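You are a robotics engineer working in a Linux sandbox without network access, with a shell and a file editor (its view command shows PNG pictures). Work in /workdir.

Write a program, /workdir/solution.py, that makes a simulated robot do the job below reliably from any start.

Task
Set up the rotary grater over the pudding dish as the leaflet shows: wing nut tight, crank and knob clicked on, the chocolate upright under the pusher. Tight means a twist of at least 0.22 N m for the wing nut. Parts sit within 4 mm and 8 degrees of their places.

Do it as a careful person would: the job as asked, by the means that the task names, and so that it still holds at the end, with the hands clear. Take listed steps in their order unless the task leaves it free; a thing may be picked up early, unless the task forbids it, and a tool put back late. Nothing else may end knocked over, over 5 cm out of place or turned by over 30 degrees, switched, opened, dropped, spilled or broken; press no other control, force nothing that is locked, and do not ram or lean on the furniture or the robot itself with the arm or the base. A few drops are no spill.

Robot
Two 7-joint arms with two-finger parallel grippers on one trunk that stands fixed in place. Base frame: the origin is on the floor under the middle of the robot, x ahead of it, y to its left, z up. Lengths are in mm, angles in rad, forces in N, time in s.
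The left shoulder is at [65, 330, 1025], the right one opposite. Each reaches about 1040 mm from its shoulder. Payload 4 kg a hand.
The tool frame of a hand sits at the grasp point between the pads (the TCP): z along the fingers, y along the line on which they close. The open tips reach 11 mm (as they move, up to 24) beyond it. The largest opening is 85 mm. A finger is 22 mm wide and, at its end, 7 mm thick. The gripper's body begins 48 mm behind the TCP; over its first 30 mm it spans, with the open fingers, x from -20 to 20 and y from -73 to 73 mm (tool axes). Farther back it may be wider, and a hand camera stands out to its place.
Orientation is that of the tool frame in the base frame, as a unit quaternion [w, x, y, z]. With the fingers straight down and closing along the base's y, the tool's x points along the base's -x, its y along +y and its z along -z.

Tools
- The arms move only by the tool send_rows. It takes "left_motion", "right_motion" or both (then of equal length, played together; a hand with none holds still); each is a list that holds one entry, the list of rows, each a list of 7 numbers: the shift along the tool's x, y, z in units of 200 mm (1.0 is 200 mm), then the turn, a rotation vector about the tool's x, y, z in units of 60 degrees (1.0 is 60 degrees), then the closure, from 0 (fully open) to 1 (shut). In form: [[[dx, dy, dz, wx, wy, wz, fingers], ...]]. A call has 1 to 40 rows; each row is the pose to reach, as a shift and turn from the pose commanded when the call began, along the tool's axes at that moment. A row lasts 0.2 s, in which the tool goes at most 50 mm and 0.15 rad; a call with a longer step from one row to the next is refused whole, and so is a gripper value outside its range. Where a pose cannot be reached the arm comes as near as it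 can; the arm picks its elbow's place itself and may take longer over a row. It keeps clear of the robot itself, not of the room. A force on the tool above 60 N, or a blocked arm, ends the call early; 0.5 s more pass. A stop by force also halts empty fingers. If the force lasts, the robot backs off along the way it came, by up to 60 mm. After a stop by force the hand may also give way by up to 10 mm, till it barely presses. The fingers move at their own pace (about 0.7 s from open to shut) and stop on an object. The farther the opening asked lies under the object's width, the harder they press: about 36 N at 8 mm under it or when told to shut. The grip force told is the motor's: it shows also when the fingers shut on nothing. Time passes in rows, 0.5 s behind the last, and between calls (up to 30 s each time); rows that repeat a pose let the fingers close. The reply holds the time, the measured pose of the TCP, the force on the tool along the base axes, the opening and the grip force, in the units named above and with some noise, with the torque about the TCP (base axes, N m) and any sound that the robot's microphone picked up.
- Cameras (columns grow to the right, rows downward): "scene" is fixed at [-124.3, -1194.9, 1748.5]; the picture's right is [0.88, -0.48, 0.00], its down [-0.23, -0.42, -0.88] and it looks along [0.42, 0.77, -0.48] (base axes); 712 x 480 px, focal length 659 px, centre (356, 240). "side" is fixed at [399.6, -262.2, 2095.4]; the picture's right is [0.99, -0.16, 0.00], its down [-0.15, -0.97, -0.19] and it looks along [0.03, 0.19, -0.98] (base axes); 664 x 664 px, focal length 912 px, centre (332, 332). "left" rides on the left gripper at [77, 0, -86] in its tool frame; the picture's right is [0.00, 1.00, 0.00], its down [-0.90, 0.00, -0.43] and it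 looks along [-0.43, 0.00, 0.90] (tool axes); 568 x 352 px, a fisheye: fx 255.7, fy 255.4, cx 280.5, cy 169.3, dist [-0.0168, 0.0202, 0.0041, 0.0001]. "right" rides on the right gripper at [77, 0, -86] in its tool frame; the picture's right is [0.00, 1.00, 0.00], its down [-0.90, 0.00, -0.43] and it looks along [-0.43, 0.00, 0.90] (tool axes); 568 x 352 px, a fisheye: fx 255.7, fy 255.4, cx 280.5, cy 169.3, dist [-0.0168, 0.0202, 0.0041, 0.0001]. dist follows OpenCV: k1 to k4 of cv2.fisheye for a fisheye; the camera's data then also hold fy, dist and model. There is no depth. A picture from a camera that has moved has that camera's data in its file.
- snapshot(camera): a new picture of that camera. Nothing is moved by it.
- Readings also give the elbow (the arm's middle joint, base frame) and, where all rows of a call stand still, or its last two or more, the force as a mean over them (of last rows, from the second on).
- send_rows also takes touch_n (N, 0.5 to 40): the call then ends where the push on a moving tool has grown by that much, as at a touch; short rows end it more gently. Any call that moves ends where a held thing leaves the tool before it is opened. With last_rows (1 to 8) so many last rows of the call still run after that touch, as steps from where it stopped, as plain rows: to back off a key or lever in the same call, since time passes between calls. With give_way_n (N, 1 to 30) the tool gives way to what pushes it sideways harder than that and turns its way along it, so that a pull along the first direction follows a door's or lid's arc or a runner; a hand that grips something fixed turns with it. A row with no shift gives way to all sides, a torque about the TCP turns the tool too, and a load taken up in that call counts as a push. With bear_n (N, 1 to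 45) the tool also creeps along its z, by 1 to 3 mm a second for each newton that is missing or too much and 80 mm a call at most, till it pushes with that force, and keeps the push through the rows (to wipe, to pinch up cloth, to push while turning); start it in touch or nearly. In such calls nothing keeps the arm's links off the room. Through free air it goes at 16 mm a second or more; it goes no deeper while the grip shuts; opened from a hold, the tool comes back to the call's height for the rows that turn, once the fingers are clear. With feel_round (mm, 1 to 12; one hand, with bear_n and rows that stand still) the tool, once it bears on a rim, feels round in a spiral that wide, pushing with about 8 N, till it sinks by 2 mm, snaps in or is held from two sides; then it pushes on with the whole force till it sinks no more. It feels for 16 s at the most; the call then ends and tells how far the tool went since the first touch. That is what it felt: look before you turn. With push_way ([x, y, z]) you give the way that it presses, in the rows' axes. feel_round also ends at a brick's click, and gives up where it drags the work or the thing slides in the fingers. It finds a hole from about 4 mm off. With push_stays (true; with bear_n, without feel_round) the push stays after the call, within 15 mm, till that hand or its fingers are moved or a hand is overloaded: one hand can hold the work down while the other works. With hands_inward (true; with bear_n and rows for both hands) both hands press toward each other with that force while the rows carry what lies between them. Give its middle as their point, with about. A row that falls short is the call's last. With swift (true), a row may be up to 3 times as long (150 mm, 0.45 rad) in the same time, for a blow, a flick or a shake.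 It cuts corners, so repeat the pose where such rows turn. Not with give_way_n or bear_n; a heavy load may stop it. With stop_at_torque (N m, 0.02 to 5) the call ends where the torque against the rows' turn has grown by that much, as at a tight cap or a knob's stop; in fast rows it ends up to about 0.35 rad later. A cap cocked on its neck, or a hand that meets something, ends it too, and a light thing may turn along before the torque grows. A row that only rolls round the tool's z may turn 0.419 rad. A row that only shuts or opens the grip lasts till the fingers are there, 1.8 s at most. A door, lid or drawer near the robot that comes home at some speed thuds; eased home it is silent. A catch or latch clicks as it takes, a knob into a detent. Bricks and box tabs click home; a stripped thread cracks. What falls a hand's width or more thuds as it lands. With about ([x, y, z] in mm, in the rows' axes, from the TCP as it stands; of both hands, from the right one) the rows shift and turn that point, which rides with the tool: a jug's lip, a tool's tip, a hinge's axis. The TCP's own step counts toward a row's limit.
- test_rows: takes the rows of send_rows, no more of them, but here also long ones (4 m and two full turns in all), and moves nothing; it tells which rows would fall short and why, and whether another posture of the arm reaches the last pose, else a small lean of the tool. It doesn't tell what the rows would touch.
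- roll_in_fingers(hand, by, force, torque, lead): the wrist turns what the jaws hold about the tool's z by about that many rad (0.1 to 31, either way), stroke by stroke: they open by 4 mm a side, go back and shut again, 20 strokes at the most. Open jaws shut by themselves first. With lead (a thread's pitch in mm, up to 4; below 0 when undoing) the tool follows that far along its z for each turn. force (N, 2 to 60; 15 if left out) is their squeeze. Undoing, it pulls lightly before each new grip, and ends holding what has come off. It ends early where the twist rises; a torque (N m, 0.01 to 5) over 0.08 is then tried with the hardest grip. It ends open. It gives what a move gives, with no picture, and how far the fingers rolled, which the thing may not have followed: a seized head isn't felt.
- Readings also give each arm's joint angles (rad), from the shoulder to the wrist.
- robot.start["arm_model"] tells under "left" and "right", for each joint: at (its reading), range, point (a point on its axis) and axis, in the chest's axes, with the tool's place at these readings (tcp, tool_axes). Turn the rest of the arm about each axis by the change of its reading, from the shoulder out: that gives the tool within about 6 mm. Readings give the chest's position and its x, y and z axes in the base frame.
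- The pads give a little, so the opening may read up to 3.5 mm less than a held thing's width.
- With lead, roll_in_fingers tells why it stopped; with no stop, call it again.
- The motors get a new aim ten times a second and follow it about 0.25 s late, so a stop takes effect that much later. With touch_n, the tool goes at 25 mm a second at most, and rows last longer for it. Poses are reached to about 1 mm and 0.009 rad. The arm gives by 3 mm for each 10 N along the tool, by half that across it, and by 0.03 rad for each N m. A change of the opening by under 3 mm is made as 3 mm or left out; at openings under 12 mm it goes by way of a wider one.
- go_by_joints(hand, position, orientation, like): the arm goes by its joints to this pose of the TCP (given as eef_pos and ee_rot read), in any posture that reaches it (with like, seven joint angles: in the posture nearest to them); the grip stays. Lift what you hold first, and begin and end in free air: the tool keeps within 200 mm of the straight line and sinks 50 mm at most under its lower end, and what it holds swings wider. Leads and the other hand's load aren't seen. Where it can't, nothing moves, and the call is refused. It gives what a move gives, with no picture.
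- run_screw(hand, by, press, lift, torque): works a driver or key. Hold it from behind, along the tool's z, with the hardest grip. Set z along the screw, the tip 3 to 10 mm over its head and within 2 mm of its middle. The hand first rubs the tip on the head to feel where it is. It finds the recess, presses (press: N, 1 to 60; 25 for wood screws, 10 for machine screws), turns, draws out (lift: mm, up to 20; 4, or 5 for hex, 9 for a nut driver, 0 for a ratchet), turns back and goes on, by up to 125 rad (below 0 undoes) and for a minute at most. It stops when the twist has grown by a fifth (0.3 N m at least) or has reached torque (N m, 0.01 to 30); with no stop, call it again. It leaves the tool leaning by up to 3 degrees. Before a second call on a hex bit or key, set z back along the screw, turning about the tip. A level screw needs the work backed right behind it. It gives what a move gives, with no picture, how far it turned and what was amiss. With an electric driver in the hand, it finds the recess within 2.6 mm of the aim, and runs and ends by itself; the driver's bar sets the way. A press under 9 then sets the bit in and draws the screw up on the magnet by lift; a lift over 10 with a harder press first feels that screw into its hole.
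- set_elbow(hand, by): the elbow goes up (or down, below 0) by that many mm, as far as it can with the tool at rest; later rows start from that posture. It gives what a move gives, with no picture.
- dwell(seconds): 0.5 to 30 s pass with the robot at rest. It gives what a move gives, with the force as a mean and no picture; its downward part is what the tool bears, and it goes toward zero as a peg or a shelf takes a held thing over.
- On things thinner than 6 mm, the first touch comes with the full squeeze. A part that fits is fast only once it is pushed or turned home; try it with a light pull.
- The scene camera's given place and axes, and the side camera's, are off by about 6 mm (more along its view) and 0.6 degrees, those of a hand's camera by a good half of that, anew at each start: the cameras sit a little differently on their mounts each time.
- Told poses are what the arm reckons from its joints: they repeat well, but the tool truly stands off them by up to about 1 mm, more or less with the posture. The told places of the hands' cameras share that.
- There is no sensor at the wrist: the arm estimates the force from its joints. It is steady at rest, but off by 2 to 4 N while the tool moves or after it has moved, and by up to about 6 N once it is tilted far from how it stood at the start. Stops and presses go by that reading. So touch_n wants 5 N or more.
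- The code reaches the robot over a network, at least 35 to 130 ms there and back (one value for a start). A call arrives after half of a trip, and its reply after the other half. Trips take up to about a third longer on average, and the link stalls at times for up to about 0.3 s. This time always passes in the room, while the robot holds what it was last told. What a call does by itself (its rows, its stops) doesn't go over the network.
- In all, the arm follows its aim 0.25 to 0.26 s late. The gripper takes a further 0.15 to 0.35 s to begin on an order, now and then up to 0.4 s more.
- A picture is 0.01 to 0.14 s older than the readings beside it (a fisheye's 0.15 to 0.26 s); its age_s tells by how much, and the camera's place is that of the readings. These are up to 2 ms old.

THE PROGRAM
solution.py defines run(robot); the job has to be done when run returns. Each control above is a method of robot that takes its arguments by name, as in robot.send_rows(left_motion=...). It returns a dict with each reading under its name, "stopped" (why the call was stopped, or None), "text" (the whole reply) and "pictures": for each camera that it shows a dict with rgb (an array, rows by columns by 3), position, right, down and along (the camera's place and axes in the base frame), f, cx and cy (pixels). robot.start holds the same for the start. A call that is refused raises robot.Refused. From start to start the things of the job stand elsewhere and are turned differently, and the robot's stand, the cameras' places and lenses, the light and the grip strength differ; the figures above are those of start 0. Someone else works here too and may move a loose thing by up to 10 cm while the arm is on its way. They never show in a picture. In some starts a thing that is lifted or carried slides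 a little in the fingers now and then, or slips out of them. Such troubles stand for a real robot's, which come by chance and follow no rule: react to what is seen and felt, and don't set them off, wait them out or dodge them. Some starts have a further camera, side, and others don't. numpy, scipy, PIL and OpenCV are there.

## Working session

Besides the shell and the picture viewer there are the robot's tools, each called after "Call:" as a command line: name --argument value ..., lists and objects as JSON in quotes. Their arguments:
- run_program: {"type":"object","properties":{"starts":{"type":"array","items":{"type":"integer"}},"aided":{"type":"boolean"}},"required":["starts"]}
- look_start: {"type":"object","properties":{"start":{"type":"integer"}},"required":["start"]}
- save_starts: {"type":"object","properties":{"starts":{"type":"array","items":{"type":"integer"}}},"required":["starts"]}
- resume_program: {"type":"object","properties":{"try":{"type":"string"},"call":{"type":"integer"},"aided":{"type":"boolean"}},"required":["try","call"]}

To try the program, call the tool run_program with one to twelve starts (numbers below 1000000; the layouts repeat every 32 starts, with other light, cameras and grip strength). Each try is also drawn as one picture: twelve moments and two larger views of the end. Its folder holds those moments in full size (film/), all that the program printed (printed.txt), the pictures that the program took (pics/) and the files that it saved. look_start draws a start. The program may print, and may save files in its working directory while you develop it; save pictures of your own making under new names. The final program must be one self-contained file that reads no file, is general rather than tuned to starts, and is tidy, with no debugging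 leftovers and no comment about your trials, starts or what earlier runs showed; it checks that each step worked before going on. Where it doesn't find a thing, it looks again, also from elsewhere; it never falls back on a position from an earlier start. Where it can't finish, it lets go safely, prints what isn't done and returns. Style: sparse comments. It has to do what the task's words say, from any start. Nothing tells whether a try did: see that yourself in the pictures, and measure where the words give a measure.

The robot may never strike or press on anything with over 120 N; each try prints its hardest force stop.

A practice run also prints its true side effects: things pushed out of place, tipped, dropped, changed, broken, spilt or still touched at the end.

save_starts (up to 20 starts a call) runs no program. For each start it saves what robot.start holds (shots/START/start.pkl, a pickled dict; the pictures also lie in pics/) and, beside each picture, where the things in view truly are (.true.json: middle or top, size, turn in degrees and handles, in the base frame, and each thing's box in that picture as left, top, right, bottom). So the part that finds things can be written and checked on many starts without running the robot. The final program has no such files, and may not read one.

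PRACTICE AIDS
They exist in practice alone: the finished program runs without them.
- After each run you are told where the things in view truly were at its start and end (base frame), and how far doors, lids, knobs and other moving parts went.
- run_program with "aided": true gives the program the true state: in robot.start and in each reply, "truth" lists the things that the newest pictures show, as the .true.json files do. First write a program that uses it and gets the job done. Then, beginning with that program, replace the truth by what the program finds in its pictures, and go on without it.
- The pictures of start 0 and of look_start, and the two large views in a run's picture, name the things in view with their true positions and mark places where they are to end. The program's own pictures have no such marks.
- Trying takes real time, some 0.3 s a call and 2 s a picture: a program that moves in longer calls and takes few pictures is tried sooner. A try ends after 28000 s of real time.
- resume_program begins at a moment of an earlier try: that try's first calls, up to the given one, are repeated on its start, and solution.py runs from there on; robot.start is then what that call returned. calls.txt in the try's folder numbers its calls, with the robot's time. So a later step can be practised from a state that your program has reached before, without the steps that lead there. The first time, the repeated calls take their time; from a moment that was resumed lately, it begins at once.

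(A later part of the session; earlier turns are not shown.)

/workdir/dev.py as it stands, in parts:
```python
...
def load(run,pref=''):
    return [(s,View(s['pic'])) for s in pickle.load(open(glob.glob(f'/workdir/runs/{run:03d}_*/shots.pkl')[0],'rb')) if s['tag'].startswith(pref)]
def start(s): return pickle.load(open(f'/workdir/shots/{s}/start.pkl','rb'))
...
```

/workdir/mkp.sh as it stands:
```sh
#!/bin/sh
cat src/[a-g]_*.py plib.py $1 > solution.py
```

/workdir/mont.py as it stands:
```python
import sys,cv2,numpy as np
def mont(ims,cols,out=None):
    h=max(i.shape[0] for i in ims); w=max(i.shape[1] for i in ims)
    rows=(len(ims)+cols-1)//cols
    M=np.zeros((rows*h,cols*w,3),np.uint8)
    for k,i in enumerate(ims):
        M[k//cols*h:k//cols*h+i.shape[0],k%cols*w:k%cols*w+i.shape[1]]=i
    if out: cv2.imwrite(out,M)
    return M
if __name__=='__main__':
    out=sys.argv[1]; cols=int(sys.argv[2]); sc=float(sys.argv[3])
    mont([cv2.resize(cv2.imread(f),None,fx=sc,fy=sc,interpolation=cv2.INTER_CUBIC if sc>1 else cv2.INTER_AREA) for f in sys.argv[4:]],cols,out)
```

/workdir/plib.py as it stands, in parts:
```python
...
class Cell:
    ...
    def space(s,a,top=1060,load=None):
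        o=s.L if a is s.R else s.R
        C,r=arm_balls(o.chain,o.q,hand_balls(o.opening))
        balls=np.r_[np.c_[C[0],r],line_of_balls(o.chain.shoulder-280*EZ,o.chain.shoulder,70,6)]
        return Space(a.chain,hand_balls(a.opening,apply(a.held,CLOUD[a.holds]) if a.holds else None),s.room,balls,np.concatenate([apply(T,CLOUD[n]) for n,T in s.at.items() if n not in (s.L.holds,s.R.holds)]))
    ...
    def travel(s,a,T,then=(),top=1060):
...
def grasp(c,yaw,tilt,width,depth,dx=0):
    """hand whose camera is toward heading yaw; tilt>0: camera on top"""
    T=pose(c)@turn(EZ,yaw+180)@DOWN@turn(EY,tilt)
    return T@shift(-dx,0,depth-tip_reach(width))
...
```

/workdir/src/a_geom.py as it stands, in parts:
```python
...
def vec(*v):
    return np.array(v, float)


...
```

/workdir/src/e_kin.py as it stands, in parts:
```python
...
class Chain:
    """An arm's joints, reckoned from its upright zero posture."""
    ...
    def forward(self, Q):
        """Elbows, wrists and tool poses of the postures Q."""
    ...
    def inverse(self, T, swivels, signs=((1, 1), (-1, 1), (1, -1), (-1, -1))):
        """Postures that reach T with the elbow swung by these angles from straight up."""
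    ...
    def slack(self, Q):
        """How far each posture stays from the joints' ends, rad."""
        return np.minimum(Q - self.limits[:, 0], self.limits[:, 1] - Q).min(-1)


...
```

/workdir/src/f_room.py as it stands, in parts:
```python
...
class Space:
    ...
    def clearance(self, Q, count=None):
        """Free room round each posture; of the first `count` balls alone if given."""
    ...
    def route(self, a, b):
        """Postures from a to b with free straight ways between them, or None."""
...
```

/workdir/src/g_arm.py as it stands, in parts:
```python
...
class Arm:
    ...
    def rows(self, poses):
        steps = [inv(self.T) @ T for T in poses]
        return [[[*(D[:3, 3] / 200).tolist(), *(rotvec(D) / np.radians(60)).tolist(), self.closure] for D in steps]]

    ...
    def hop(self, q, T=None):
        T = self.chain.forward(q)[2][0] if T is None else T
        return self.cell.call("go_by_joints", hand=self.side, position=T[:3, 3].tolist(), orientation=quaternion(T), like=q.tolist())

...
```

View /workdir/runs/020_start0/film.png

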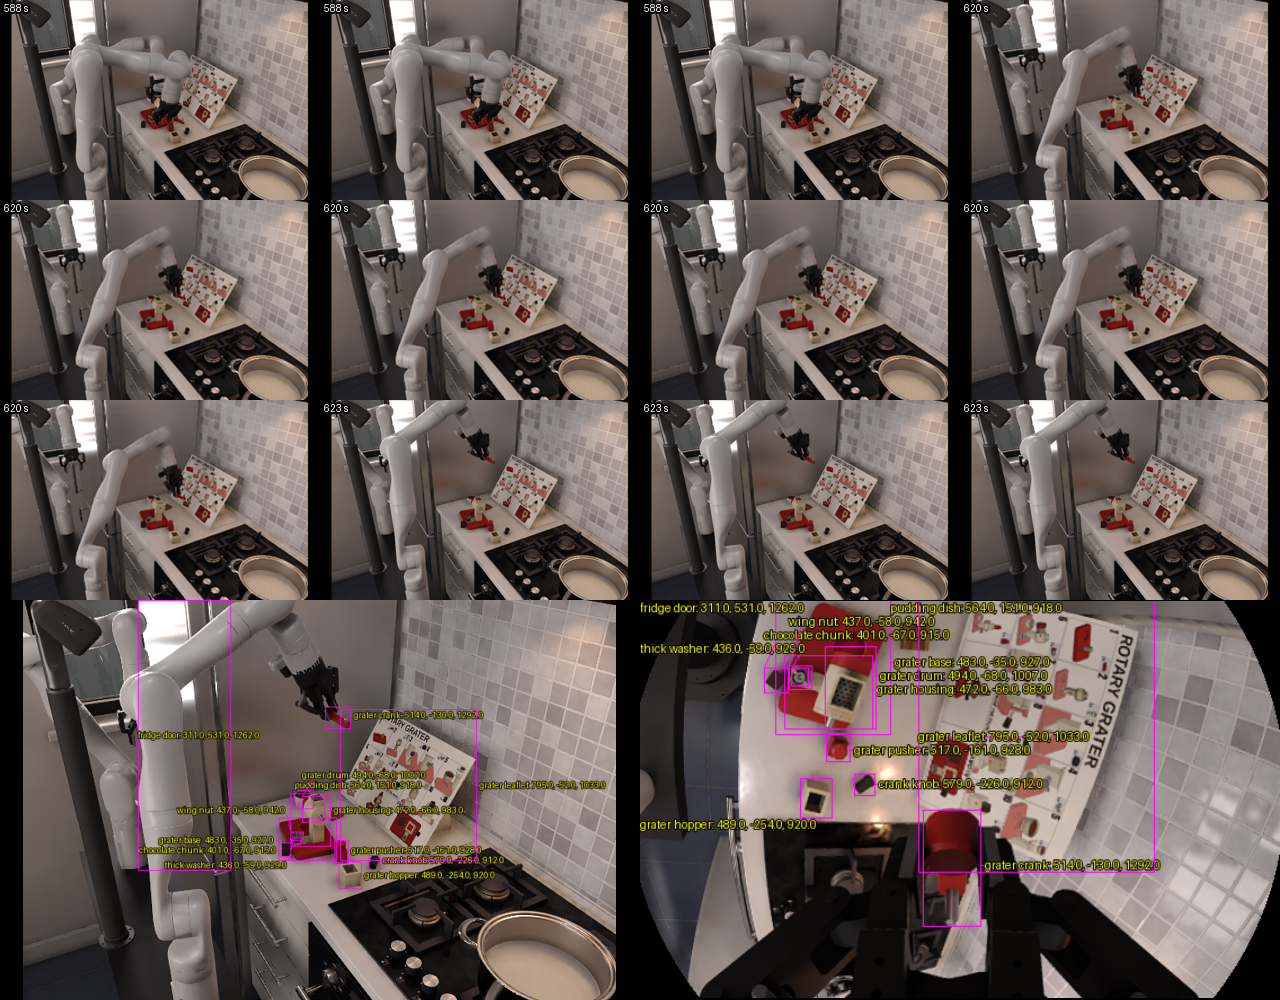

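```bash
cd /workdir && cat > py <<'E'
#!/bin/sh
PYTHONPATH=/workdir:$PYTHONPATH exec python "$@"
E
chmod +x py; ./py v/t1.py; cat lay.py; ./py lay.py | head -150
```

```text
[[-3.05 -2.2  -3.05  0.03 -3.05 -2.04 -3.05]
 [ 3.05  2.2   3.05  2.53  3.05  2.04  3.05]]
0.0 [-2.33 -0.82 -2.48  0.86 -0.12  1.58  1.56] [ 261.6   -93.4  1308.84] [ 557.36   13.19 1308.46] [ 590.54  -86.2  1017.23] [ 0.11 -0.32 -0.94]
0.08 [-2.22 -0.67 -2.39  0.92 -0.13  1.54  1.56] [ 206.94 -108.8  1351.53] [ 499.32    1.98 1384.34] [ 572.58  -71.29 1092.7 ] [ 0.24 -0.24 -0.94]
0.17 [-2.11 -0.52 -2.3   0.98 -0.15  1.49  1.56] [ 155.62 -138.02 1387.08] [ 443.31  -27.81 1449.69] [ 549.63  -68.05 1161.82] [ 0.34 -0.13 -0.93]
0.25 [-2.   -0.37 -2.21  1.04 -0.16  1.45  1.56] [ 111.04 -179.7  1414.7 ] [ 394.19  -74.55 1501.88] [ 525.47  -76.7  1221.61] [ 0.42 -0.01 -0.91]
0.33 [-1.88 -0.22 -2.11  1.1  -0.18  1.4   1.56] [  76.17 -231.64 1433.77] [ 356.35 -135.01 1538.64] [ 503.85  -95.93 1269.36] [ 0.48  0.13 -0.87]
0.42 [-1.77 -0.07 -2.02  1.16 -0.19  1.35  1.56] [  53.32 -290.94 1443.85] [ 333.15 -204.53 1558.14] [ 487.94 -122.96 1302.84] [ 0.5   0.26 -0.82]
0.5 [-1.66  0.08 -1.93  1.23 -0.2   1.31  1.56] [  43.98 -354.22 1444.7 ] [ 326.46 -277.33 1559.26] [ 479.81 -153.82 1320.47] [ 0.5   0.4  -0.77]
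0.58 [-1.55  0.22 -1.84  1.29 -0.22  1.27  1.57] [  48.72 -417.8  1436.27] [ 336.36 -347.11 1541.62] [ 480.07 -183.82 1321.45] [ 0.46  0.53 -0.71]
0.67 [-1.44  0.37 -1.75  1.35 -0.23  1.22  1.57] [  67.18 -477.98 1418.74] [ 360.97 -407.67 1505.76] [ 487.62 -208.15 1305.91] [ 0.41  0.64 -0.65]
0.75 [-1.32  0.52 -1.65  1.41 -0.25  1.18  1.57] [  98.02 -531.28 1392.46] [ 396.56 -453.62 1453.08] [ 499.71 -222.54 1274.88] [ 0.33  0.75 -0.58]
0.83 [-1.21  0.67 -1.56  1.47 -0.26  1.13  1.57] [ 139.08 -574.66 1358.  ] [ 437.88 -480.97 1385.84] [ 512.19 -223.92 1230.31] [ 0.24  0.83 -0.5 ]
0.92 [-1.1   0.82 -1.47  1.53 -0.28  1.08  1.57] [ 187.49 -605.73 1316.1 ] [ 478.73 -487.71 1307.09] [ 520.   -210.87 1175.  ] [ 0.13  0.89 -0.43]
1.0 [-0.99  0.97 -1.38  1.59 -0.29  1.04  1.57] [ 239.84 -622.93 1267.68] [ 512.64 -474.   1220.45] [ 517.88 -184.02 1112.4 ] [ 0.02  0.94 -0.35]
import json,pickle,glob,numpy as np
for s in range(32):
    d=pickle.load(open(f'shots/{s}/start.pkl','rb'))
    T={}
    for f in glob.glob(f'shots/{s}/pics/*.true.json'):
        for t in json.load(open(f))['things']: T[t['name']]=t
    print('==',s,list(d['pictures']),d['left_eef_pos'],d['right_eef_pos'],d['chest position'], [ (c,p['rgb'].shape[:2],p['f']) for c,p in d['pictures'].items()])
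    if s<4:
      for n,t in T.items(): print('   ',n,t['centre'],t.get('size'),t.get('yaw'),t.get('tilt'),t.get('foot_top_z'))
    else:
      print('   ',[(n.split()[-1][:5],[int(x) for x in t['centre']],int(t.get('yaw',0))) for n,t in T.items()])
== 0 ['scene', 'right', 'left', 'side'] [354.8, 124.7, 1167.9] [304.4, -220.6, 1225.7] [0.1, 0.0, 1024.7] [('scene', (480, 712), 659.4), ('right', (352, 568), 255.7), ('left', (352, 568), 255.7), ('side', (664, 664), 912.2)]
    grater base [499.0, -32.0, 927.0] [180.0, 124.0, 54.0] -90.0 0 [900.0, 954.0]
    grater housing [428.0, 128.0, 965.0] [61.0, 100.0, 130.0] -53.0 0 [900.0, 1030.0]
    thick washer [652.0, -74.0, 904.0] [22.0, 21.0, 8.0] -180.0 0 [900.0, 908.0]
    pudding dish [564.0, 151.0, 918.0] [58.0, 58.0, 37.0] -103.0 0 [900.0, 937.0]
    grater drum [612.0, 45.0, 929.0] [53.0, 53.0, 96.0] -87.0 90 [902.0, 955.0]
    grater hopper [489.0, -254.0, 920.0] [47.0, 42.0, 40.0] -102.0 0 [900.0, 940.0]
    chocolate chunk [403.0, -68.0, 915.0] [23.0, 23.0, 30.0] -31.0 0 [900.0, 930.0]
    grater pusher [517.0, -161.0, 928.0] [32.0, 27.0, 56.0] -103.0 0 [900.0, 956.0]
    wing nut [419.0, -202.0, 909.0] [34.0, 16.0, 19.0] -116.0 0 [900.0, 919.0]
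    grater crank [600.0, -114.0, 915.0] [72.0, 25.0, 30.0] -72.0 0 [900.0, 930.0]
    crank knob [579.0, -226.0, 912.0] [25.0, 25.0, 36.0] -137.0 86 [898.0, 926.0]
    drum rest [612.0, 48.0, 906.0] [48.0, 48.0, 13.0] -79.0 0 [900.0, 913.0]
    fridge door [311.0, 531.0, 1262.0] None None None None
== 1 ['scene', 'right', 'left', 'side'] [371.7, 57.7, 1169.0] [397.4, -230.3, 1121.8] [-0.0, -0.1, 1024.9] [('scene', (480, 712), 659.4), ('right', (352, 568), 255.7), ('left', (352, 568), 255.7), ('side', (664, 664), 861.5)]
    grater base [531.0, -82.0, 927.0] [180.0, 124.0, 54.0] -91.0 0 [900.0, 954.0]
    grater housing [563.0, 81.0, 965.0] [61.0, 100.0, 130.0] 48.0 0 [900.0, 1030.0]
    thick washer [477.0, -281.0, 904.0] [22.0, 21.0, 8.0] -147.0 0 [900.0, 908.0]
    pudding dish [702.0, 102.0, 918.0] [58.0, 58.0, 37.0] -101.0 0 [900.0, 937.0]
    grater drum [664.0, -49.0, 929.0] [53.0, 53.0, 96.0] -90.0 90 [902.0, 955.0]
    grater hopper [645.0, -147.0, 920.0] [47.0, 42.0, 40.0] 70.0 0 [900.0, 940.0]
    chocolate chunk [674.0, -219.0, 915.0] [23.0, 23.0, 30.0] -178.0 0 [900.0, 930.0]
    grater pusher [728.0, -201.0, 928.0] [32.0, 27.0, 56.0] 89.0 0 [900.0, 956.0]
    wing nut [471.0, 58.0, 909.0] [34.0, 16.0, 19.0] 73.0 0 [900.0, 919.0]
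    grater crank [584.0, -249.0, 915.0] [72.0, 25.0, 30.0] 64.0 0 [900.0, 930.0]
    crank knob [422.0, -60.0, 912.0] [25.0, 25.0, 36.0] 93.0 86 [893.0, 930.0]
    drum rest [663.0, -46.0, 906.0] [48.0, 48.0, 13.0] -81.0 0 [900.0, 913.0]
    small burner cap [619.0, -502.0, 931.0] [62.0, 62.0, 9.0] -90.0 0 [926.0, 936.0]
    oven mode dial [385.0, -479.0, 808.0] None None None None
    small burner crown [619.0, -502.0, 923.0] [64.0, 64.0, 12.0] -90.0 0 [917.0, 930.0]
    pan support [619.0, -502.0, 931.0] [185.0, 185.0, 50.0] -90.0 0 [906.0, 956.0]
== 2 ['scene', 'right', 'left', 'side'] [354.1, 126.7, 1209.7] [356.5, -120.3, 1208.7] [0.1, 0.0, 1024.7] [('scene', (480, 712), 659.4), ('right', (352, 568), 255.7), ('left', (352, 568), 255.7), ('side', (664, 664), 858.6)]
    grater base [549.0, 18.0, 927.0] [180.0, 124.0, 54.0] -90.0 0 [900.0, 954.0]
    grater housing [498.0, 187.0, 965.0] [61.0, 100.0, 130.0] 140.0 0 [900.0, 1030.0]
    thick washer [434.0, -8.0, 904.0] [22.0, 21.0, 8.0] -149.0 0 [900.0, 908.0]
    pudding dish [606.0, 202.0, 918.0] [58.0, 58.0, 37.0] -70.0 0 [900.0, 937.0]
    grater drum [692.0, 93.0, 929.0] [53.0, 53.0, 96.0] -112.0 90 [902.0, 955.0]
    grater hopper [709.0, -66.0, 920.0] [47.0, 42.0, 40.0] 108.0 0 [900.0, 940.0]
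    chocolate chunk [675.0, 0.0, 915.0] [23.0, 23.0, 30.0] 171.0 0 [900.0, 930.0]
    grater pusher [710.0, -169.0, 928.0] [32.0, 27.0, 56.0] -167.0 0 [900.0, 956.0]
    wing nut [639.0, -97.0, 909.0] [34.0, 16.0, 19.0] 87.0 0 [900.0, 919.0]
    grater crank [560.0, -171.0, 915.0] [72.0, 25.0, 30.0] 49.0 0 [900.0, 930.0]
    crank knob [439.0, -96.0, 912.0] [25.0, 25.0, 36.0] -74.0 86 [898.0, 926.0]
== 3 ['scene', 'right', 'left', 'side'] [420.0, 187.0, 1152.8] [426.8, -171.0, 1147.6] [-0.1, 0.0, 1024.9] [('scene', (480, 712), 659.4), ('right', (352, 568), 255.7), ('left', (352, 568), 255.7), ('side', (664, 664), 912.2)]
    grater base [511.0, 71.0, 927.0] [180.0, 124.0, 54.0] -95.0 0 [900.0, 954.0]
    grater housing [558.0, 249.0, 965.0] [61.0, 100.0, 130.0] 77.0 0 [900.0, 1030.0]
    thick washer [494.0, -75.0, 904.0] [22.0, 21.0, 8.0] -10.0 0 [900.0, 908.0]
    pudding dish [696.0, 243.0, 918.0] [58.0, 58.0, 37.0] -88.0 0 [900.0, 937.0]
    grater drum [704.0, 143.0, 929.0] [53.0, 53.0, 96.0] -98.0 90 [902.0, 955.0]
    grater hopper [637.0, -33.0, 920.0] [47.0, 42.0, 40.0] 56.0 0 [900.0, 940.0]
    chocolate chunk [448.0, -97.0, 915.0] [23.0, 23.0, 30.0] 61.0 0 [900.0, 930.0]
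    grater pusher [723.0, -151.0, 928.0] [32.0, 27.0, 56.0] -176.0 0 [900.0, 956.0]
    wing nut [524.0, -131.0, 909.0] [34.0, 16.0, 19.0] 62.0 0 [900.0, 919.0]
    grater crank [596.0, -131.0, 915.0] [72.0, 25.0, 30.0] -107.0 0 [900.0, 930.0]
    crank knob [619.0, 75.0, 912.0] [25.0, 25.0, 36.0] 142.0 86 [898.0, 926.0]
    small burner cap [619.0, -352.0, 931.0] [62.0, 62.0, 9.0] -90.0 0 [926.0, 936.0]
    front left knob [493.0, -424.0, 921.0] None None None None
    small burner crown [619.0, -352.0, 923.0] [64.0, 64.0, 12.0] -90.0 0 [917.0, 930.0]
    pan support [619.0, -352.0, 931.0] [185.0, 185.0, 50.0] -90.0 0 [906.0, 956.0]
    oven mode dial [385.0, -329.0, 808.0] None None None None
== 4 ['scene', 'right', 'left', 'side'] [352.9, 129.9, 1173.1] [407.1, -214.8, 1121.5] [0.0, 0.1, 1024.8] [('scene', (480, 712), 659.4), ('right', (352, 568), 255.7), ('left', (352, 568), 255.7), ('side', (664, 664), 849.2)]
    [('base', [586, 7, 927], -98), ('housi', [604, 189, 965], -2), ('washe', [478, -79, 904], 97), ('dish', [714, 199, 918], -100), ('drum', [727, 54, 929], -104), ('hoppe', [761, -135, 920], -9), ('chunk', [513, 144, 915], -143), ('pushe', [607, -208, 928], 109), ('nut', [534, -147, 909], -62), ('crank', [702, -216, 915], -42), ('knob', [653, -144, 912], -75), ('knob', [543, -474, 921], 0), ('dial', [435, -379, 808], 0), ('cap', [669, -402, 931], -90), ('crown', [669, -402, 923], -90), ('suppo', [669, -402, 931], -90)]
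== 5 ['scene', 'right', 'left', 'side'] [328.2, 183.5, 1222.2] [440.8, -130.8, 1122.5] [0.1, -0.2, 1024.9] [('scene', (480, 712), 659.4), ('right', (352, 568), 255.7), ('left', (352, 568), 255.7), ('side', (664, 664), 912.2)]
    [('base', [477, 141, 927], -84), ('housi', [545, 316, 965], -114), ('washe', [656, 98, 904], 78), ('dish', [661, 295, 918], 4), ('drum', [652, 182, 929], -88), ('hoppe', [574, -26, 920], -158), ('chunk', [658, 26, 915], 112), ('pushe', [393, -7, 928], 49), ('nut', [453, -21, 909], -32), ('crank', [649, -112, 915], 151), ('knob', [527, -106, 912], -94), ('cap', [569, -302, 931], -90), ('crown', [569, -302, 923], -90), ('suppo', [569, -302, 931], -90), ('knob', [443, -374, 921], 0), ('knob', [443, -427, 921], 0)]
== 6 ['scene', 'right', 'left', 'side'] [288.2, 595.6, 1208.4] [365.4, -89.0, 1180.3] [0.1, -0.0, 1025.0] [('scene', (480, 712), 659.4), ('right', (352, 568), 255.7), ('left', (352, 568), 255.7), ('side', (664, 664), 912.2)]
    [('base', [629, 56, 927], -87), ('housi', [544, 227, 965], 20), ('washe', [496, 124, 904], 143), ('dish', [719, 252, 918], -114), ('drum', [768, 137, 929], -90), ('hoppe', [745, -9, 920], 6), ('chunk', [509, -80, 915], -177), ('pushe', [520, 55, 928], 53), ('nut', [640, 237, 909], -25), ('crank', [671, -143, 915], 88), ('knob', [560, -75, 912], 90), ('door', [411, 631, 1262], 0), ('dial', [435, -329, 808], 0)]
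== 7 ['scene', 'right', 'left', 'side'] [415.1, 198.5, 1121.3] [429.1, -165.2, 1142.2] [-0.2, -0.2, 1024.8] [('scene', (480, 712), 659.4), ('right', (352, 568), 255.7), ('left', (352, 568), 255.7), ('side', (664, 664), 886.2)]
    [('base', [536, 57, 927], -84), ('housi', [561, 246, 965], 72), ('washe', [418, 14, 904], -152), ('dish', [678, 249, 918], -95), ('drum', [687, 137, 929], -87), ('hoppe', [663, -107, 920], -106), ('chunk', [649, -28, 915], 9), ('pushe', [701, -40, 928], 138), ('nut', [658, 25, 909], -156), ('crank', [541, -107, 915], -142), ('knob', [552, -173, 912], 86), ('cap', [619, -352, 931], -90), ('crown', [619, -352, 923], -90), ('knob', [493, -424, 921], 0), ('suppo', [619, -352, 931], -90), ('rest', [686, 140, 906], -79)]
== 8 ['scene', 'right', 'left', 'side'] [456.7, 59.7, 1123.1] [400.2, -226.5, 1122.4] [-0.2, -0.1, 1024.9] [('scene', (480, 712), 659.4), ('right', (352, 568), 255.7), ('left', (352, 568), 255.7), ('side', (664, 664), 912.2)]
    [('base', [554, -70, 927], -89), ('housi', [494, 109, 965], 46), ('washe', [438, -141, 904], -169), ('dish', [615, 146, 918], -146), ('drum', [695, 4, 929], -99), ('hoppe', [693, -99, 920], -100), ('chunk', [700, -237, 915], -153), ('pushe', [639, -265, 928], 107), ('nut', [480, -197, 909], -76), ('crank', [564, -234, 915], -13), ('knob', [440, -70, 912], 110), ('rest', [695, 7, 906], -90), ('cap', [619, -452, 931], -90), ('knob', [493, -524, 921], 0), ('crown', [619, -452, 923], -90), ('suppo', [619, -452, 931], -90)]
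== 9 ['scene', 'right', 'left', 'side'] [366.6, 85.0, 1196.4] [386.1, -250.2, 1185.3] [-0.1, -0.1, 1024.7] [('scene', (480, 712), 659.4), ('right', (352, 568), 255.7), ('left', (352, 568), 255.7), ('side', (664, 664), 912.2)]
    [('base', [520, -47, 927], -88), ('housi', [450, 159, 965], -90), ('washe', [432, 75, 904], 27), ('dish', [630, 165, 918], -178), ('drum', [645, 59, 929], -102), ('hoppe', [409, -179, 920], 169), ('chunk', [669, -80, 915], -85), ('pushe', [626, -174, 928], 109), ('nut', [527, -244, 909], -107), ('crank', [597, -247, 915], -140), ('knob', [493, -189, 918], -101), ('cap', [569, -452, 931], -90), ('crown', [569, -452, 923], -90), ('suppo', [569, -452, 931], -90), ('knob', [443, -524, 921], 0), ('rest', [645, 62, 906], -93)]
== 10 ['scene', 'right', 'left', 'side'] [341.3, 157.5, 1175.9] [431.9, -156.5, 1120.9] [0.1, 0.1, 1024.7] [('scene', (480, 712), 659.4), ('right', (352, 568), 255.7), ('left', (352, 568), 255.7), ('side', (664, 664), 811.9)]
    [('base', [518, 18, 927], -90), ('housi', [478, 184, 965], -90), ('washe', [571, 157, 904], -26), ('dish', [633, 209, 918], -82), ('drum', [649, 61, 929], -112), ('hoppe', [644, -69, 920], 88), ('chunk', [395, 71, 915], 10), ('pushe', [556, -114, 928], -18), ('nut', [442, -180, 909], 3), ('crank', [646, -187, 915], 116), ('knob', [381, -20, 912], 106), ('cap', [569, -402, 931], -90), ('crown', [569, -402, 923], -90), ('suppo', [569, -402, 931], -90), ('knob', [443, -474, 921], 0), ('rest', [649, 64, 906], -103)]
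== 11 ['scene', 'right', 'left', 'side'] [360.3, 108.1, 1203.6] [351.6, -134.1, 1208.3] [-0.1, -0.1, 1024.8] [('scene', (480, 712), 659.4), ('right', (352, 568), 255.7), ('left', (352, 568), 255.7), ('side', (664, 664), 912.2)]
    [('base', [487, 20, 927], -89), ('housi', [392, 191, 965], -164), ('washe', [674, 123, 904], -155), ('dish', [662, 211, 918], -166), ('drum', [658, 40, 929], -64), ('hoppe', [461, -177, 920], -97), ('chunk', [559, -149, 915], 116), ('pushe', [642, -129, 928], 104), ('nut', [406, -153, 909], 86), ('crank', [601, -199, 915], -178), ('knob', [585, -73, 912], 90), ('rest', [656, 42, 906], -56), ('cap', [569, -402, 931], -90), ('crown', [569, -402, 923], -90), ('suppo', [569, -402, 931], -90)]
== 12 ['scene', 'right', 'left', 'side'] [268.7, 264.5, 1221.5] [374.1, -41.6, 1172.6] [-0.0, -0.0, 1024.8] [('scene', (480, 712), 659.4), ('right', (352, 568), 255.7), ('left', (352, 568), 255.7), ('side', (664, 664), 910.1)]
    [('base', [499, 118, 927], -90), ('housi', [425, 272, 965], 73), ('washe', [416, 347, 904], 68), ('dish', [561, 276, 918], -104), ('drum', [649, 206, 929], -94), ('hoppe', [629, -60, 920], 123), ('chunk', [641, 325, 915], -136), ('pushe', [670, 114, 928], 142), ('nut', [605, 75, 909], 91), ('crank', [514, -75, 915], -66), ('knob', [406, -67, 912], -159), ('cap', [569, -302, 931], -90), ('crown', [569, -302, 923], -90), ('suppo', [569, -302, 931], -90), ('door', [311, 681, 1262], 0), ('knob', [443, -374, 921], 0)]
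== 13 ['scene', 'right', 'left', 'side'] [211.8, 646.1, 1173.8] [432.3, -156.7, 1121.1] [-0.0, 0.2, 1024.8] [('scene', (480, 712), 659.4), ('right', (352, 568), 255.7), ('left', (352, 568), 255.7), ('side', (664, 664), 912.2)]
    [('base', [499, 18, 927], -90), ('housi', [474, 184, 965], -146), ('washe', [615, 1, 904], 94), ('dish', [635, 208, 918], -90), ('drum', [612, 106, 929], -103), ('hoppe', [558, -125, 920], 176), ('chunk', [681, 135, 915], 13), ('pushe', [656, -119, 928], 114), ('nut', [557, 223, 909], -97), ('crank', [464, -190, 915], 90), ('knob', [513, -209, 912], 137), ('door', [311, 581, 1262], 0), ('cap', [569, -402, 931], -90), ('crown', [569, -402, 923], -90), ('suppo', [569, -402, 931], -90), ('knob', [443, -474, 921], 0)]
== 14 ['scene', 'right', 'left', 'side'] [422.8, 179.9, 1157.1] [403.3, -221.1, 1161.3] [-0.1, -0.1, 1024.8] [('scene', (480, 712), 659.4), ('right', (352, 568), 255.7), ('left', (352, 568), 255.7), ('side', (664, 664), 805.4)]
    [('base', [528, 22, 927], -90), ('housi', [518, 180, 965], 114), ('washe', [629, -105, 904], 132), ('dish', [635, 204, 918], -85), ('drum', [676, 92, 929], -107), ('hoppe', [467, -145, 920], 152), ('chunk', [692, 8, 915], -20), ('pushe', [693, -196, 928], 49), ('nut', [431, -32, 909], -163), ('crank', [553, -144, 915], 52), ('knob', [627, -28, 912], -75), ('knob', [493, -474, 921], 0), ('cap', [619, -402, 931], -90), ('rest', [676, 95, 906], -99), ('crown', [619, -402, 923], -90), ('suppo', [619, -402, 931], -90)]
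== 15 ['scene', 'right', 'left', 'side'] [351.5, 134.0, 1212.2] [349.7, -138.3, 1211.1] [0.1, -0.0, 1024.9] [('scene', (480, 712), 659.4), ('right', (352, 568), 255.7), ('left', (352, 568), 255.7), ('side', (664, 664), 801.1)]
    [('base', [496, 2, 927], -89), ('housi', [467, 194, 965], -25), ('washe', [370, 110, 904], 80), ('dish', [667, 214, 918], 80), ('drum', [644, 63, 929], -94), ('hoppe', [619, -43, 920], -175), ('chunk', [586, 123, 915], 94), ('pushe', [489, -189, 928], 168), ('nut', [634, -101, 909], -94), ('crank', [405, -130, 915], -175), ('knob', [678, -168, 912], -19), ('rest', [643, 66, 906], -85), ('cap', [569, -402, 931], -90), ('crown', [569, -402, 923], -90), ('suppo', [569, -402, 931], -90)]
== 16 ['scene', 'right', 'left', 'side'] [334.5, 172.1, 1217.0] [411.3, -206.2, 1163.3] [0.1, 0.1, 1024.9] [('scene', (480, 712), 659.4), ('right', (352, 568), 255.7), ('left', (352, 568), 255.7), ('side', (664, 664), 912.2)]
    [('base', [475, 16, 927], -94), ('housi', [518, 191, 965], 33), ('washe', [436, 212, 904], 157), ('dish', [650, 212, 918], -81), ('drum', [635, 96, 929], -85), ('hoppe', [391, -147, 920], -94), ('chunk', [620, -7, 915], -128), ('pushe', [585, -185, 928], -116), ('nut', [451, -223, 909], -171), ('crank', [649, -72, 915], 158), ('knob', [526, -123, 912], 153), ('cap', [569, -402, 931], -90), ('crown', [569, -402, 923], -90), ('suppo', [569, -402, 931], -90), ('knob', [443, -474, 921], 0), ('dial', [335, -379, 808], 0)]
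== 17 ['scene', 'right', 'left', 'side'] [429.6, 162.7, 1121.5] [389.4, -244.7, 1185.8] [-0.2, -0.1, 1024.8] [('scene', (480, 712), 659.4), ('right', (352, 568), 255.7), ('left', (352, 568), 255.7), ('side', (664, 664), 904.9)]
    [('base', [504, 15, 927], -88), ('housi', [420, 185, 965], -18), ('washe', [402, 20, 904], -25), ('dish', [570, 192, 918], 66), ('drum', [660, 52, 929], -102), ('hoppe', [391, -155, 920], -101), ('chunk', [376, -69, 915], 14), ('pushe', [527, -155, 928], -29), ('nut', [614, -199, 909], -1), ('crank', [628, -110, 915], 23), ('knob', [469, -169, 912], 160), ('rest', [661, 55, 906], -93), ('cap', [569, -402, 931], -90), ('knob', [443, -474, 921], 0), ('crown', [569, -402, 923], -90), ('suppo', [569, -402, 931], -90)]
== 18 ['scene', 'right', 'left', 'side'] [288.0, 595.5, 1205.8] [403.7, -220.5, 1174.4] [-0.1, 0.1, 1024.9] [('scene', (480, 712), 659.4), ('right', (352, 568), 255.7), ('left', (352, 568), 255.7), ('side', (664, 664), 912.2)]
    [('base', [599, -82, 927], -90), ('housi', [548, 92, 965], -133), ('washe', [723, -146, 904], -3), ('dish', [768, 111, 918], 82), ('drum', [670, 77, 929], -96), ('hoppe', [732, -301, 920], 74), ('chunk', [784, -232, 915], 59), ('pushe', [488, -278, 928], -106), ('nut', [585, -218, 909], 154), ('crank', [658, -290, 915], 64), ('knob', [637, -225, 912], 176), ('door', [411, 481, 1262], 0), ('dial', [435, -479, 808], 0)]
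== 19 ['scene', 'right', 'left', 'side'] [343.3, 153.7, 1214.3] [345.4, -148.6, 1193.0] [0.1, -0.1, 1024.8] [('scene', (480, 712), 659.4), ('right', (352, 568), 255.7), ('left', (352, 568), 255.7), ('side', (664, 664), 812.9)]
    [('base', [499, 18, 927], -90), ('housi', [483, 188, 965], -35), ('washe', [407, -100, 904], 173), ('dish', [598, 210, 918], -93), ('drum', [640, 107, 929], -100), ('hoppe', [653, -66, 920], -56), ('chunk', [616, 25, 915], -49), ('pushe', [650, -185, 928], -167), ('nut', [385, 75, 909], 65), ('crank', [520, -162, 915], 56), ('knob', [454, -127, 912], -73), ('cap', [569, -402, 931], -90), ('door', [311, 581, 1262], 0), ('rest', [640, 110, 906], -91), ('crown', [569, -402, 923], -90), ('suppo', [569, -402, 931], -90)]
== 20 ['scene', 'right', 'left', 'side'] [314.5, 206.5, 1226.6] [367.7, -77.0, 1159.3] [-0.1, 0.0, 1024.7] [('scene', (480, 712), 659.4), ('right', (352, 568), 255.7), ('left', (352, 568), 255.7), ('side', (664, 664), 875.7)]
    [('base', [551, 105, 927], -87), ('housi', [553, 275, 965], -134), ('washe', [440, 150, 904], 81), ('dish', [680, 308, 918], -95), ('drum', [695, 199, 929], -85), ('hoppe', [482, -53, 920], -129), ('chunk', [608, -128, 915], -54), ('pushe', [702, -54, 928], 73), ('nut', [580, -31, 909], -134), ('crank', [671, 27, 915], 123), ('knob', [447, 63, 912], -17), ('knob', [493, -374, 921], 0), ('dial', [385, -279, 808], 0), ('cap', [619, -302, 931], -90), ('crown', [619, -302, 923], -90), ('suppo', [619, -302, 931], -90)]
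== 21 ['scene', 'right', 'left', 'side'] [333.8, 173.2, 1182.7] [412.1, -203.1, 1121.1] [0.1, -0.1, 1024.8] [('scene', (480, 712), 659.4), ('right', (352, 568), 255.7), ('left', (352, 568), 255.7), ('side', (664, 664), 740.2)]
    [('base', [475, 1, 927], -100), ('housi', [506, 171, 965], -111), ('washe', [570, -137, 904], -120), ('dish', [657, 196, 918], -7), ('drum', [654, 90, 929], -104), ('hoppe', [623, -203, 920], -41), ('chunk', [484, -152, 915], -36), ('pushe', [424, -153, 928], 160), ('nut', [413, 209, 909], -174), ('crank', [663, -92, 915], 94), ('knob', [589, -67, 912], -137), ('cap', [569, -402, 931], -90), ('crown', [569, -402, 923], -90), ('suppo', [569, -402, 931], -90), ('knob', [443, -474, 921], 0), ('dial', [335, -379, 808], 0)]
== 22 ['scene', 'right', 'left', 'side'] [421.8, 181.2, 1120.9] [354.8, -122.9, 1159.4] [0.1, -0.1, 1024.7] [('scene', (480, 712), 659.4), ('right', (352, 568), 255.7), ('left', (352, 568), 255.7), ('side', (664, 664), 775.5)]
    [('base', [488, 19, 927], -89), ('housi', [463, 200, 965], -90), ('washe', [389, -94, 904], -84), ('dish', [569, 195, 918], 27), ('drum', [625, 72, 929], -83), ('hoppe', [556, -154, 920], 92), ('chunk', [630, -87, 915], -61), ('pushe', [630, -206, 928], -102), ('nut', [369, 180, 909], 80), ('crank', [425, -160, 915], -140), ('knob', [503, -214, 912], 104), ('rest', [624, 75, 906], -75), ('drawe', [578, 8, 780], 0), ('cap', [569, -402, 931], -90), ('crown', [569, -402, 923], -90), ('suppo', [569, -402, 931], -90)]
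== 23 ['scene', 'right', 'left', 'side'] [363.6, 94.7, 1165.6] [396.4, -233.4, 1174.8] [-0.0, -0.0, 1024.8] [('scene', (480, 712), 659.4), ('right', (352, 568), 255.7), ('left', (352, 568), 255.7), ('side', (664, 664), 838.0)]
    [('base', [508, 0, 927], 96), ('housi', [435, 185, 965], -140), ('washe', [409, -72, 904], 84), ('dish', [550, 188, 918], 4), ('drum', [645, 112, 929], -96), ('hoppe', [666, 11, 920], -126), ('chunk', [387, -145, 915], -50), ('pushe', [661, -212, 928], 54), ('nut', [643, -90, 909], 75), ('crank', [573, -185, 915], -102), ('knob', [449, -135, 912], 8), ('cap', [569, -402, 931], -90), ('crown', [569, -402, 923], -90), ('suppo', [569, -402, 931], -90), ('knob', [443, -474, 921], 0), ('rest', [645, 115, 906], -88)]
== 24 ['scene', 'right', 'left', 'side'] [326.3, 187.5, 1232.5] [425.7, -173.6, 1121.3] [0.1, 0.1, 1024.7] [('scene', (480, 712), 659.4), ('right', (352, 568), 255.7), ('left', (352, 568), 255.7), ('side', (664, 664), 912.2)]
    [('base', [549, 68, 927], -90), ('housi', [512, 248, 965], -83), ('washe', [437, 171, 904], 41), ('dish', [695, 262, 918], 21), ('drum', [719, 146, 929], -101), ('hoppe', [719, -72, 920], 1), ('chunk', [612, -165, 915], -15), ('pushe', [674, 37, 928], 38), ('nut', [608, -105, 909], 0), ('crank', [494, -71, 915], -18), ('knob', [600, 198, 912], -73), ('cap', [619, -352, 931], -90), ('knob', [493, -424, 921], 0), ('crown', [619, -352, 923], -90), ('suppo', [619, -352, 931], -90), ('dial', [385, -329, 808], 0)]
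== 25 ['scene', 'right', 'left', 'side'] [329.8, 181.2, 1196.6] [367.8, -78.3, 1206.3] [0.1, 0.1, 1024.6] [('scene', (480, 712), 659.4), ('right', (352, 568), 255.7), ('left', (352, 568), 255.7), ('side', (664, 664), 784.5)]
    [('base', [560, 69, 927], -92), ('housi', [568, 261, 965], 98), ('washe', [440, 172, 904], 46), ('dish', [692, 246, 918], -93), ('drum', [695, 110, 929], -110), ('hoppe', [444, -24, 920], 12), ('chunk', [593, -107, 915], -36), ('pushe', [528, -103, 928], -104), ('nut', [425, 223, 909], -128), ('crank', [672, -124, 915], -22), ('knob', [451, 82, 912], 1)]
== 26 ['scene', 'right', 'left', 'side'] [333.9, 173.6, 1223.6] [418.9, -191.0, 1147.4] [-0.1, 0.0, 1024.9] [('scene', (480, 712), 659.4), ('right', (352, 568), 255.7), ('left', (352, 568), 255.7), ('side', (664, 664), 877.7)]
    [('base', [473, 69, 927], -4), ('housi', [481, 236, 965], -121), ('washe', [380, -110, 904], 118), ('dish', [659, 254, 918], 155), ('drum', [660, 92, 929], -124), ('hoppe', [661, -19, 920], -113), ('chunk', [567, -39, 915], 96), ('pushe', [651, -148, 928], -18), ('nut', [574, 207, 909], -165), ('crank', [436, -164, 915], -171), ('knob', [586, -103, 912], 5), ('cap', [569, -352, 931], -90), ('crown', [569, -352, 923], -90), ('suppo', [569, -352, 931], -90), ('knob', [443, -424, 921], 0), ('knob', [443, -477, 921], 0)]
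== 27 ['scene', 'right', 'left', 'side'] [341.5, 158.6, 1173.1] [348.5, -142.7, 1198.6] [0.0, 0.0, 1024.9] [('scene', (480, 712), 659.4), ('right', (352, 568), 255.7), ('left', (352, 568), 255.7), ('side', (664, 664), 744.9)]
    [('base', [549, 18, 927], -90), ('housi', [486, 220, 965], 110), ('washe', [422, 51, 904], 99), ('dish', [646, 215, 918], 154), ('drum', [705, 92, 929], -82), ('hoppe', [670, -47, 920], -153), ('chunk', [475, -136, 915], -172), ('pushe', [446, -21, 928], 166), ('nut', [494, 141, 909], 6), ('crank', [643, -216, 915], -163), ('knob', [580, -113, 912], 121), ('door', [361, 581, 1262], 0)]
== 28 ['scene', 'right', 'left', 'side'] [207.7, 647.5, 1183.0] [437.6, -141.6, 1121.4] [0.1, 0.0, 1024.8] [('scene', (480, 712), 659.4), ('right', (352, 568), 255.7), ('left', (352, 568), 255.7), ('side', (664, 664), 912.2)]
    [('base', [561, 77, 927], -86), ('housi', [496, 238, 965], 115), ('washe', [704, -37, 904], 29), ('dish', [663, 259, 918], 172), ('drum', [697, 154, 929], -106), ('hoppe', [579, -90, 920], 74), ('chunk', [595, -167, 915], -31), ('pushe', [672, 41, 928], -100), ('nut', [591, 244, 909], -177), ('crank', [465, -119, 915], -156), ('knob', [449, 3, 912], 102), ('door', [361, 631, 1262], 0), ('cap', [619, -352, 931], -90), ('crown', [619, -352, 923], -90), ('suppo', [619, -352, 931], -90), ('knob', [493, -424, 921], 0)]
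== 29 ['scene', 'right', 'left', 'side'] [168.7, 328.2, 983.4] [305.8, -219.0, 1241.2] [0.0, 0.0, 1024.8] [('scene', (480, 712), 659.4), ('right', (352, 568), 255.7), ('left', (352, 568), 255.7), ('side', (664, 664), 912.2)]
    [('base', [476, -101, 927], -75), ('housi', [400, 78, 965], -15), ('washe', [519, 104, 904], 51), ('dish', [629, 111, 918], -87), ('drum', [624, -38, 929], -127), ('hoppe', [618, -276, 920], 116), ('chunk', [529, 42, 915], 142), ('pushe', [695, -328, 928], 38), ('nut', [478, -266, 909], -42), ('crank', [555, -323, 915], 99), ('knob', [610, -131, 912], -61), ('door', [311, 481, 1262], 0)]
== 30 ['scene', 'right', 'left', 'side'] [364.9, 279.9, 1160.4] [371.3, -60.4, 1167.2] [0.2, 0.1, 1024.8] [('scene', (480, 712), 659.4), ('right', (352, 568), 255.7), ('left', (352, 568), 255.7), ('side', (664, 664), 874.9)]
    [('base', [498, 86, 927], -91), ('housi', [536, 287, 965], -95), ('washe', [401, 234, 904], 134), ('dish', [637, 300, 918], 101), ('drum', [656, 202, 929], -97), ('hoppe', [647, 57, 920], 120), ('chunk', [673, -47, 915], -8), ('pushe', [450, -64, 928], 101), ('nut', [381, 59, 909], -81), ('crank', [610, -76, 915], 93), ('knob', [433, 336, 912], 142), ('cap', [569, -302, 931], -90), ('rest', [656, 205, 906], -89), ('crown', [569, -302, 923], -90), ('suppo', [569, -302, 931], -90), ('knob', [443, -374, 921], 0)]
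== 31 ['scene', 'right', 'left', 'side'] [342.6, 154.9, 1185.1] [338.8, -162.9, 1185.0] [-0.2, 0.1, 1024.7] [('scene', (480, 712), 659.4), ('right', (352, 568), 255.7), ('left', (352, 568), 255.7), ('side', (664, 664), 912.2)]
    [('base', [536, 108, 927], 85), ('housi', [475, 254, 965], -86), ('washe', [506, -97, 904], -149), ('dish', [644, 250, 918], 86), ('drum', [658, 107, 929], -91), ('hoppe', [461, -42, 920], -86), ('chunk', [424, 103, 915], 71), ('pushe', [664, -7, 928], 158), ('nut', [559, -45, 909], 6), ('crank', [590, -132, 915], 75), ('knob', [417, -108, 912], 164), ('knob', [443, -424, 921], 0), ('cap', [569, -352, 931], -90), ('crown', [569, -352, 923], -90), ('suppo', [569, -352, 931], -90), ('dial', [335, -329, 808], 0)]
```

```bash
cd /workdir && cat > p8.py <<'E'
def run(robot):
    c=Cell(robot); R,L=c.R,c.L
    c.travel(L,grasp((150,300,1150),-90,0,85,11))
    rng=np.random.default_rng(1); log=[]
    for it in range(40):
        while True:
            T=grasp((rng.uniform(400,700),rng.uniform(-250,150),rng.uniform(1080,1200)),rng.uniform(-180,180),rng.uniform(-30,80),85,11)
            Q=R.chain.inverse(T,np.arange(-120,121,10)); sp=c.space(R)
            if not len(Q): continue
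            Q=Q[(R.chain.slack(Q)>0.15)&(sp.clearance(Q)>25)]
            if len(Q): break
        q=Q[np.abs(Q-R.q).sum(1).argmin()] if it%2 else Q[rng.integers(len(Q))]
        path=sp.route(R.q,q)
        if path is None: print('no route'); continue
        for p0,p1 in zip(path,path[1:]):
            n=int(np.abs((p1-p0)[:6]).max()/0.8)+1
            for k in range(1,n+1):
                g=p0+(p1-p0)*k/n; a=R.q; t0=c.reply['clock']
                try:
                    R.hop(g); log.append((a,g,R.q,c.reply['clock']-t0))
                    if np.abs(R.q-g).max()>0.08: print('OFF',a,g,R.q)
                except robot.Refused as e:
                    print('REF',a,g,e); log.append((a,g,None,0))
                    Tg=R.chain.forward(g)[2][0]
                    print('    test',robot.test_rows(right_motion=R.rows([Tg]))['text'][:300])
                    for s in (0.33,0.66,1):
                        try: R.hop(a+s*(g-a)); print('    ok',s,R.q)
                        except robot.Refused as e: print('    ref',s)
        pickle.dump(log,open('hops.pkl','wb'))
E
./mkp.sh p8.py
```

```text
(no output)
```

Call:
run_program --starts '[0]' --aided true

```text
start 0: the program ran to its end; ended at 388 s after 130 calls; force stops 0; side effects: none; picture: runs/021_start0/film.png
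truly, at the start (base frame, mm): grater base middle [499.0, -32.0, 927.0], turned -90.0 degrees; grater housing middle [428.0, 128.0, 965.0], turned -53.0 degrees; thick washer middle [652.0, -74.0, 904.0], turned -180.0 degrees; pudding dish middle [564.0, 151.0, 918.0], turned -103.0 degrees; grater drum middle [612.0, 45.0, 929.0], turned -87.0 degrees; grater hopper middle [489.0, -254.0, 920.0], turned -102.0 degrees; chocolate chunk middle [403.0, -68.0, 915.0], turned -31.0 degrees; grater pusher middle [517.0, -161.0, 928.0], turned -103.0 degrees; wing nut middle [419.0, -202.0, 909.0], turned -116.0 degrees; grater crank middle [600.0, -114.0, 915.0], turned -72.0 degrees; crank knob middle [579.0, -226.0, 912.0], turned -137.0 degrees; drum rest middle [612.0, 48.0, 906.0], turned -79.0 degrees; fridge door middle [311.0, 531.0, 1262.0], turned to 0.0 degrees (shut 0.0, open 112.0)
truly, at the end (base frame, mm): grater base middle [499.0, -32.0, 927.0], turned -90.0 degrees; grater housing middle [428.0, 128.0, 965.0], turned -53.0 degrees; thick washer middle [652.0, -74.0, 904.0], turned -180.0 degrees; pudding dish middle [564.0, 151.0, 918.0], turned -103.0 degrees; grater drum middle [612.0, 45.0, 929.0], turned -87.0 degrees; grater hopper middle [489.0, -254.0, 920.0], turned -102.0 degrees; chocolate chunk middle [403.0, -68.0, 915.0], turned -31.0 degrees; grater pusher middle [517.0, -161.0, 928.0], turned -103.0 degrees; wing nut middle [419.0, -202.0, 909.0], turned -116.0 degrees; grater crank middle [600.0, -114.0, 915.0], turned -72.0 degrees; crank knob middle [579.0, -226.0, 912.0], turned -137.0 degrees; small burner cap middle [569.0, -452.0, 931.0], turned -90.0 degrees; small burner crown middle [569.0, -452.0, 923.0], turned -90.0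 degrees; pan support middle [569.0, -452.0, 931.0], turned -90.0 degrees; fridge door middle [311.0, 531.0, 1262.0], turned to 0.0 degrees (shut 0.0, open 112.0); grater leaflet middle [795.0, -52.0, 1033.0], turned -91.0 degrees
truly, parts that move: fridge door turns from 0 (shut) to 112 (open) degrees: 0 at the start, 0 to 0 on the way, 0 at the end; top left drawer unit drawer slides from 0 (shut) to 470 (open) mm: 0 at the start, 0 to 0 on the way, 0 at the end; second left drawer unit drawer slides from 0 (shut) to 470 (open) mm: 0 at the start, 0 to 0 on the way, 0 at the end; front left knob turns from 0 (shut) to 160 (open) degrees: 0 at the start, 0 to 0 on the way, 0 at the end; oven mode dial turns from 0 (shut) to 270 (open) degrees: 0 at the start, 0 to 0 on the way, 0 at the end
 -0.35] [ 0.59  0.06 -0.07  1.81  0.56 -0.57 -0.35]
OFF [ 0.13  0.68 -0.56  0.95  2.33 -1.33 -1.38] [ 0.09  0.86 -0.64  0.78  2.83 -1.54 -1.66] [ 0.12  0.85 -0.54  0.77  2.75 -1.56 -1.62]
OFF [-1.26 -0.03 -1.84  0.82  0.97  0.4   1.36] [-1.78 -0.23 -2.36  0.87  0.42  1.1   1.41] [-1.7  -0.25 -2.21  0.87  0.34  1.09  1.45]
OFF [-1.7  -0.25 -2.21  0.87  0.34  1.09  1.45] [-2.27 -0.43 -2.84  0.93 -0.15  1.8   1.48] [-2.18 -0.45 -2.68  0.93 -0.21  1.8   1.52]
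OFF [-2.18 -0.45 -2.68  0.93 -0.21  1.8   1.52] [-2.27 -0.5  -2.55  1.05 -0.13  1.79  0.86] [-2.21 -0.52 -2.4   1.05 -0.2   1.79  0.92]
OFF [-0.09  0.6  -1.2   1.61 -0.86 -0.31  0.2 ] [-0.32  0.78 -1.77  2.   -1.25 -1.12  1.61] [-0.35  0.71 -1.71  2.   -1.27 -1.01  1.58]
OFF [-0.05  0.61 -0.86  1.02 -1.48 -0.46  1.72] [-0.08  0.56 -0.79  1.11 -1.11  0.14  1.63] [-0.07  0.56 -0.76  1.11 -1.19  0.16  1.69]
OFF [-1.93  0.09 -2.52  1.76  0.32  0.84 -1.81] [-2.04 -0.25 -2.59  1.48 -0.27  1.04 -2.8 ] [-1.95 -0.27 -2.46  1.47 -0.33  1.06 -2.75]
OFF [-1.95 -0.27 -2.46  1.47 -0.33  1.06 -2.75] [-1.25 -0.08 -2.04  1.72  0.29  1.25 -2.62] [-1.17 -0.1  -1.93  1.71  0.26  1.25 -2.58]
OFF [ 0.49  0.11 -0.34  1.43 -0.51  0.77 -0.94] [ 0.59  0.06 -0.23  1.44 -0.62  0.68 -0.99] [ 0.49  0.07 -0.34  1.44 -0.59  0.68 -1.02]
OFF [ 1.57  0.14  1.23  1.21 -1.27  0.17 -1.96] [ 1.93 -0.1   1.33  1.22 -1.84 -0.56 -2.07] [ 1.84 -0.07  1.29  1.23 -1.89 -0.52 -2.06]
OFF [-1.22 -0.17 -1.5   0.93  1.64 -0.46 -0.5 ] [-1.77 -0.33 -1.94  0.95  2.01 -0.75 -0.25] [-1.74 -0.35 -1.85  0.96  1.93 -0.78 -0.23]
OFF [-1.74 -0.35 -1.85  0.96  1.93 -0.78 -0.23] [-2.25 -0.57 -2.37  0.84  2.48 -1.23 -0.07] [-2.21 -0.59 -2.24  0.84  2.38 -1.26 -0.03]
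OFF [-2.21 -0.59 -2.24  0.84  2.38 -1.26 -0.03] [-2.49 -0.73 -2.7   0.69  2.85 -1.65 -0.04] [-2.44 -0.75 -2.52  0.69  2.72 -1.67  0.01]
OFF [ 1.18  0.2   1.09  0.96 -0.12  1.71 -0.25] [ 0.62  0.71  1.13  0.72 -0.61  1.7  -0.26] [ 0.59  0.68  1.04  0.73 -0.54  1.68 -0.29]
OFF [-0.11  0.46 -0.95  1.31  0.75  1.45 -1.32] [ 0.15  0.76 -1.04  0.53  0.55  1.76 -2.62] [ 0.17  0.75 -0.95  0.52  0.48  1.76 -2.6 ]
OFF [-0.47  0.39 -1.37  1.17 -2.26 -1.32  1.62] [-1.02 -0.   -1.83  1.46 -2.46 -0.79  1.92] [-0.94 -0.01 -1.74  1.46 -2.47 -0.79  1.92]
OFF [-1.59 -0.38 -2.33  1.75 -2.58 -0.27  2.15] [-1.93 -0.5  -2.24  1.33 -1.81  0.29  1.94] [-1.87 -0.54 -2.12  1.32 -1.8   0.34  1.87]
OFF [-1.87 -0.54 -2.12  1.32 -1.8   0.34  1.87] [-1.97 -0.52 -2.23  1.28 -1.71  0.36  1.91] [-1.92 -0.56 -2.11  1.27 -1.74  0.41  1.88]
```

```bash
cd /workdir && grep -A5 REF runs/021*/printed.txt | head -40; grep -c OFF runs/021*/printed.txt; cat > v/t2.py <<'E'
from dev import *
st=start(0)
ch=Chain(st['arm_model']['right'],vec(*st['chest position']))
log=pickle.load(open(glob.glob('runs/021*/hops.pkl')[0],'rb'))
d=[]
for a,g,q,t in log:
    if q is None: print('REF',a,g); continue
    e,w,T=ch.forward([g,q]); d.append((np.linalg.norm(e[0]-e[1]),np.abs(g-q).max(),np.abs(g-a).max(),t))
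d=np.array(d); print(len(d),np.percentile(d,[0,50,90,100],axis=0))
E
./py v/t2.py
```

```text
19
122 [[ 0.02  0.    0.11  1.  ]
 [ 3.93  0.03  0.68  2.7 ]
 [14.85  0.1   1.01  3.7 ]
 [32.55  0.18  4.24 13.  ]]
```

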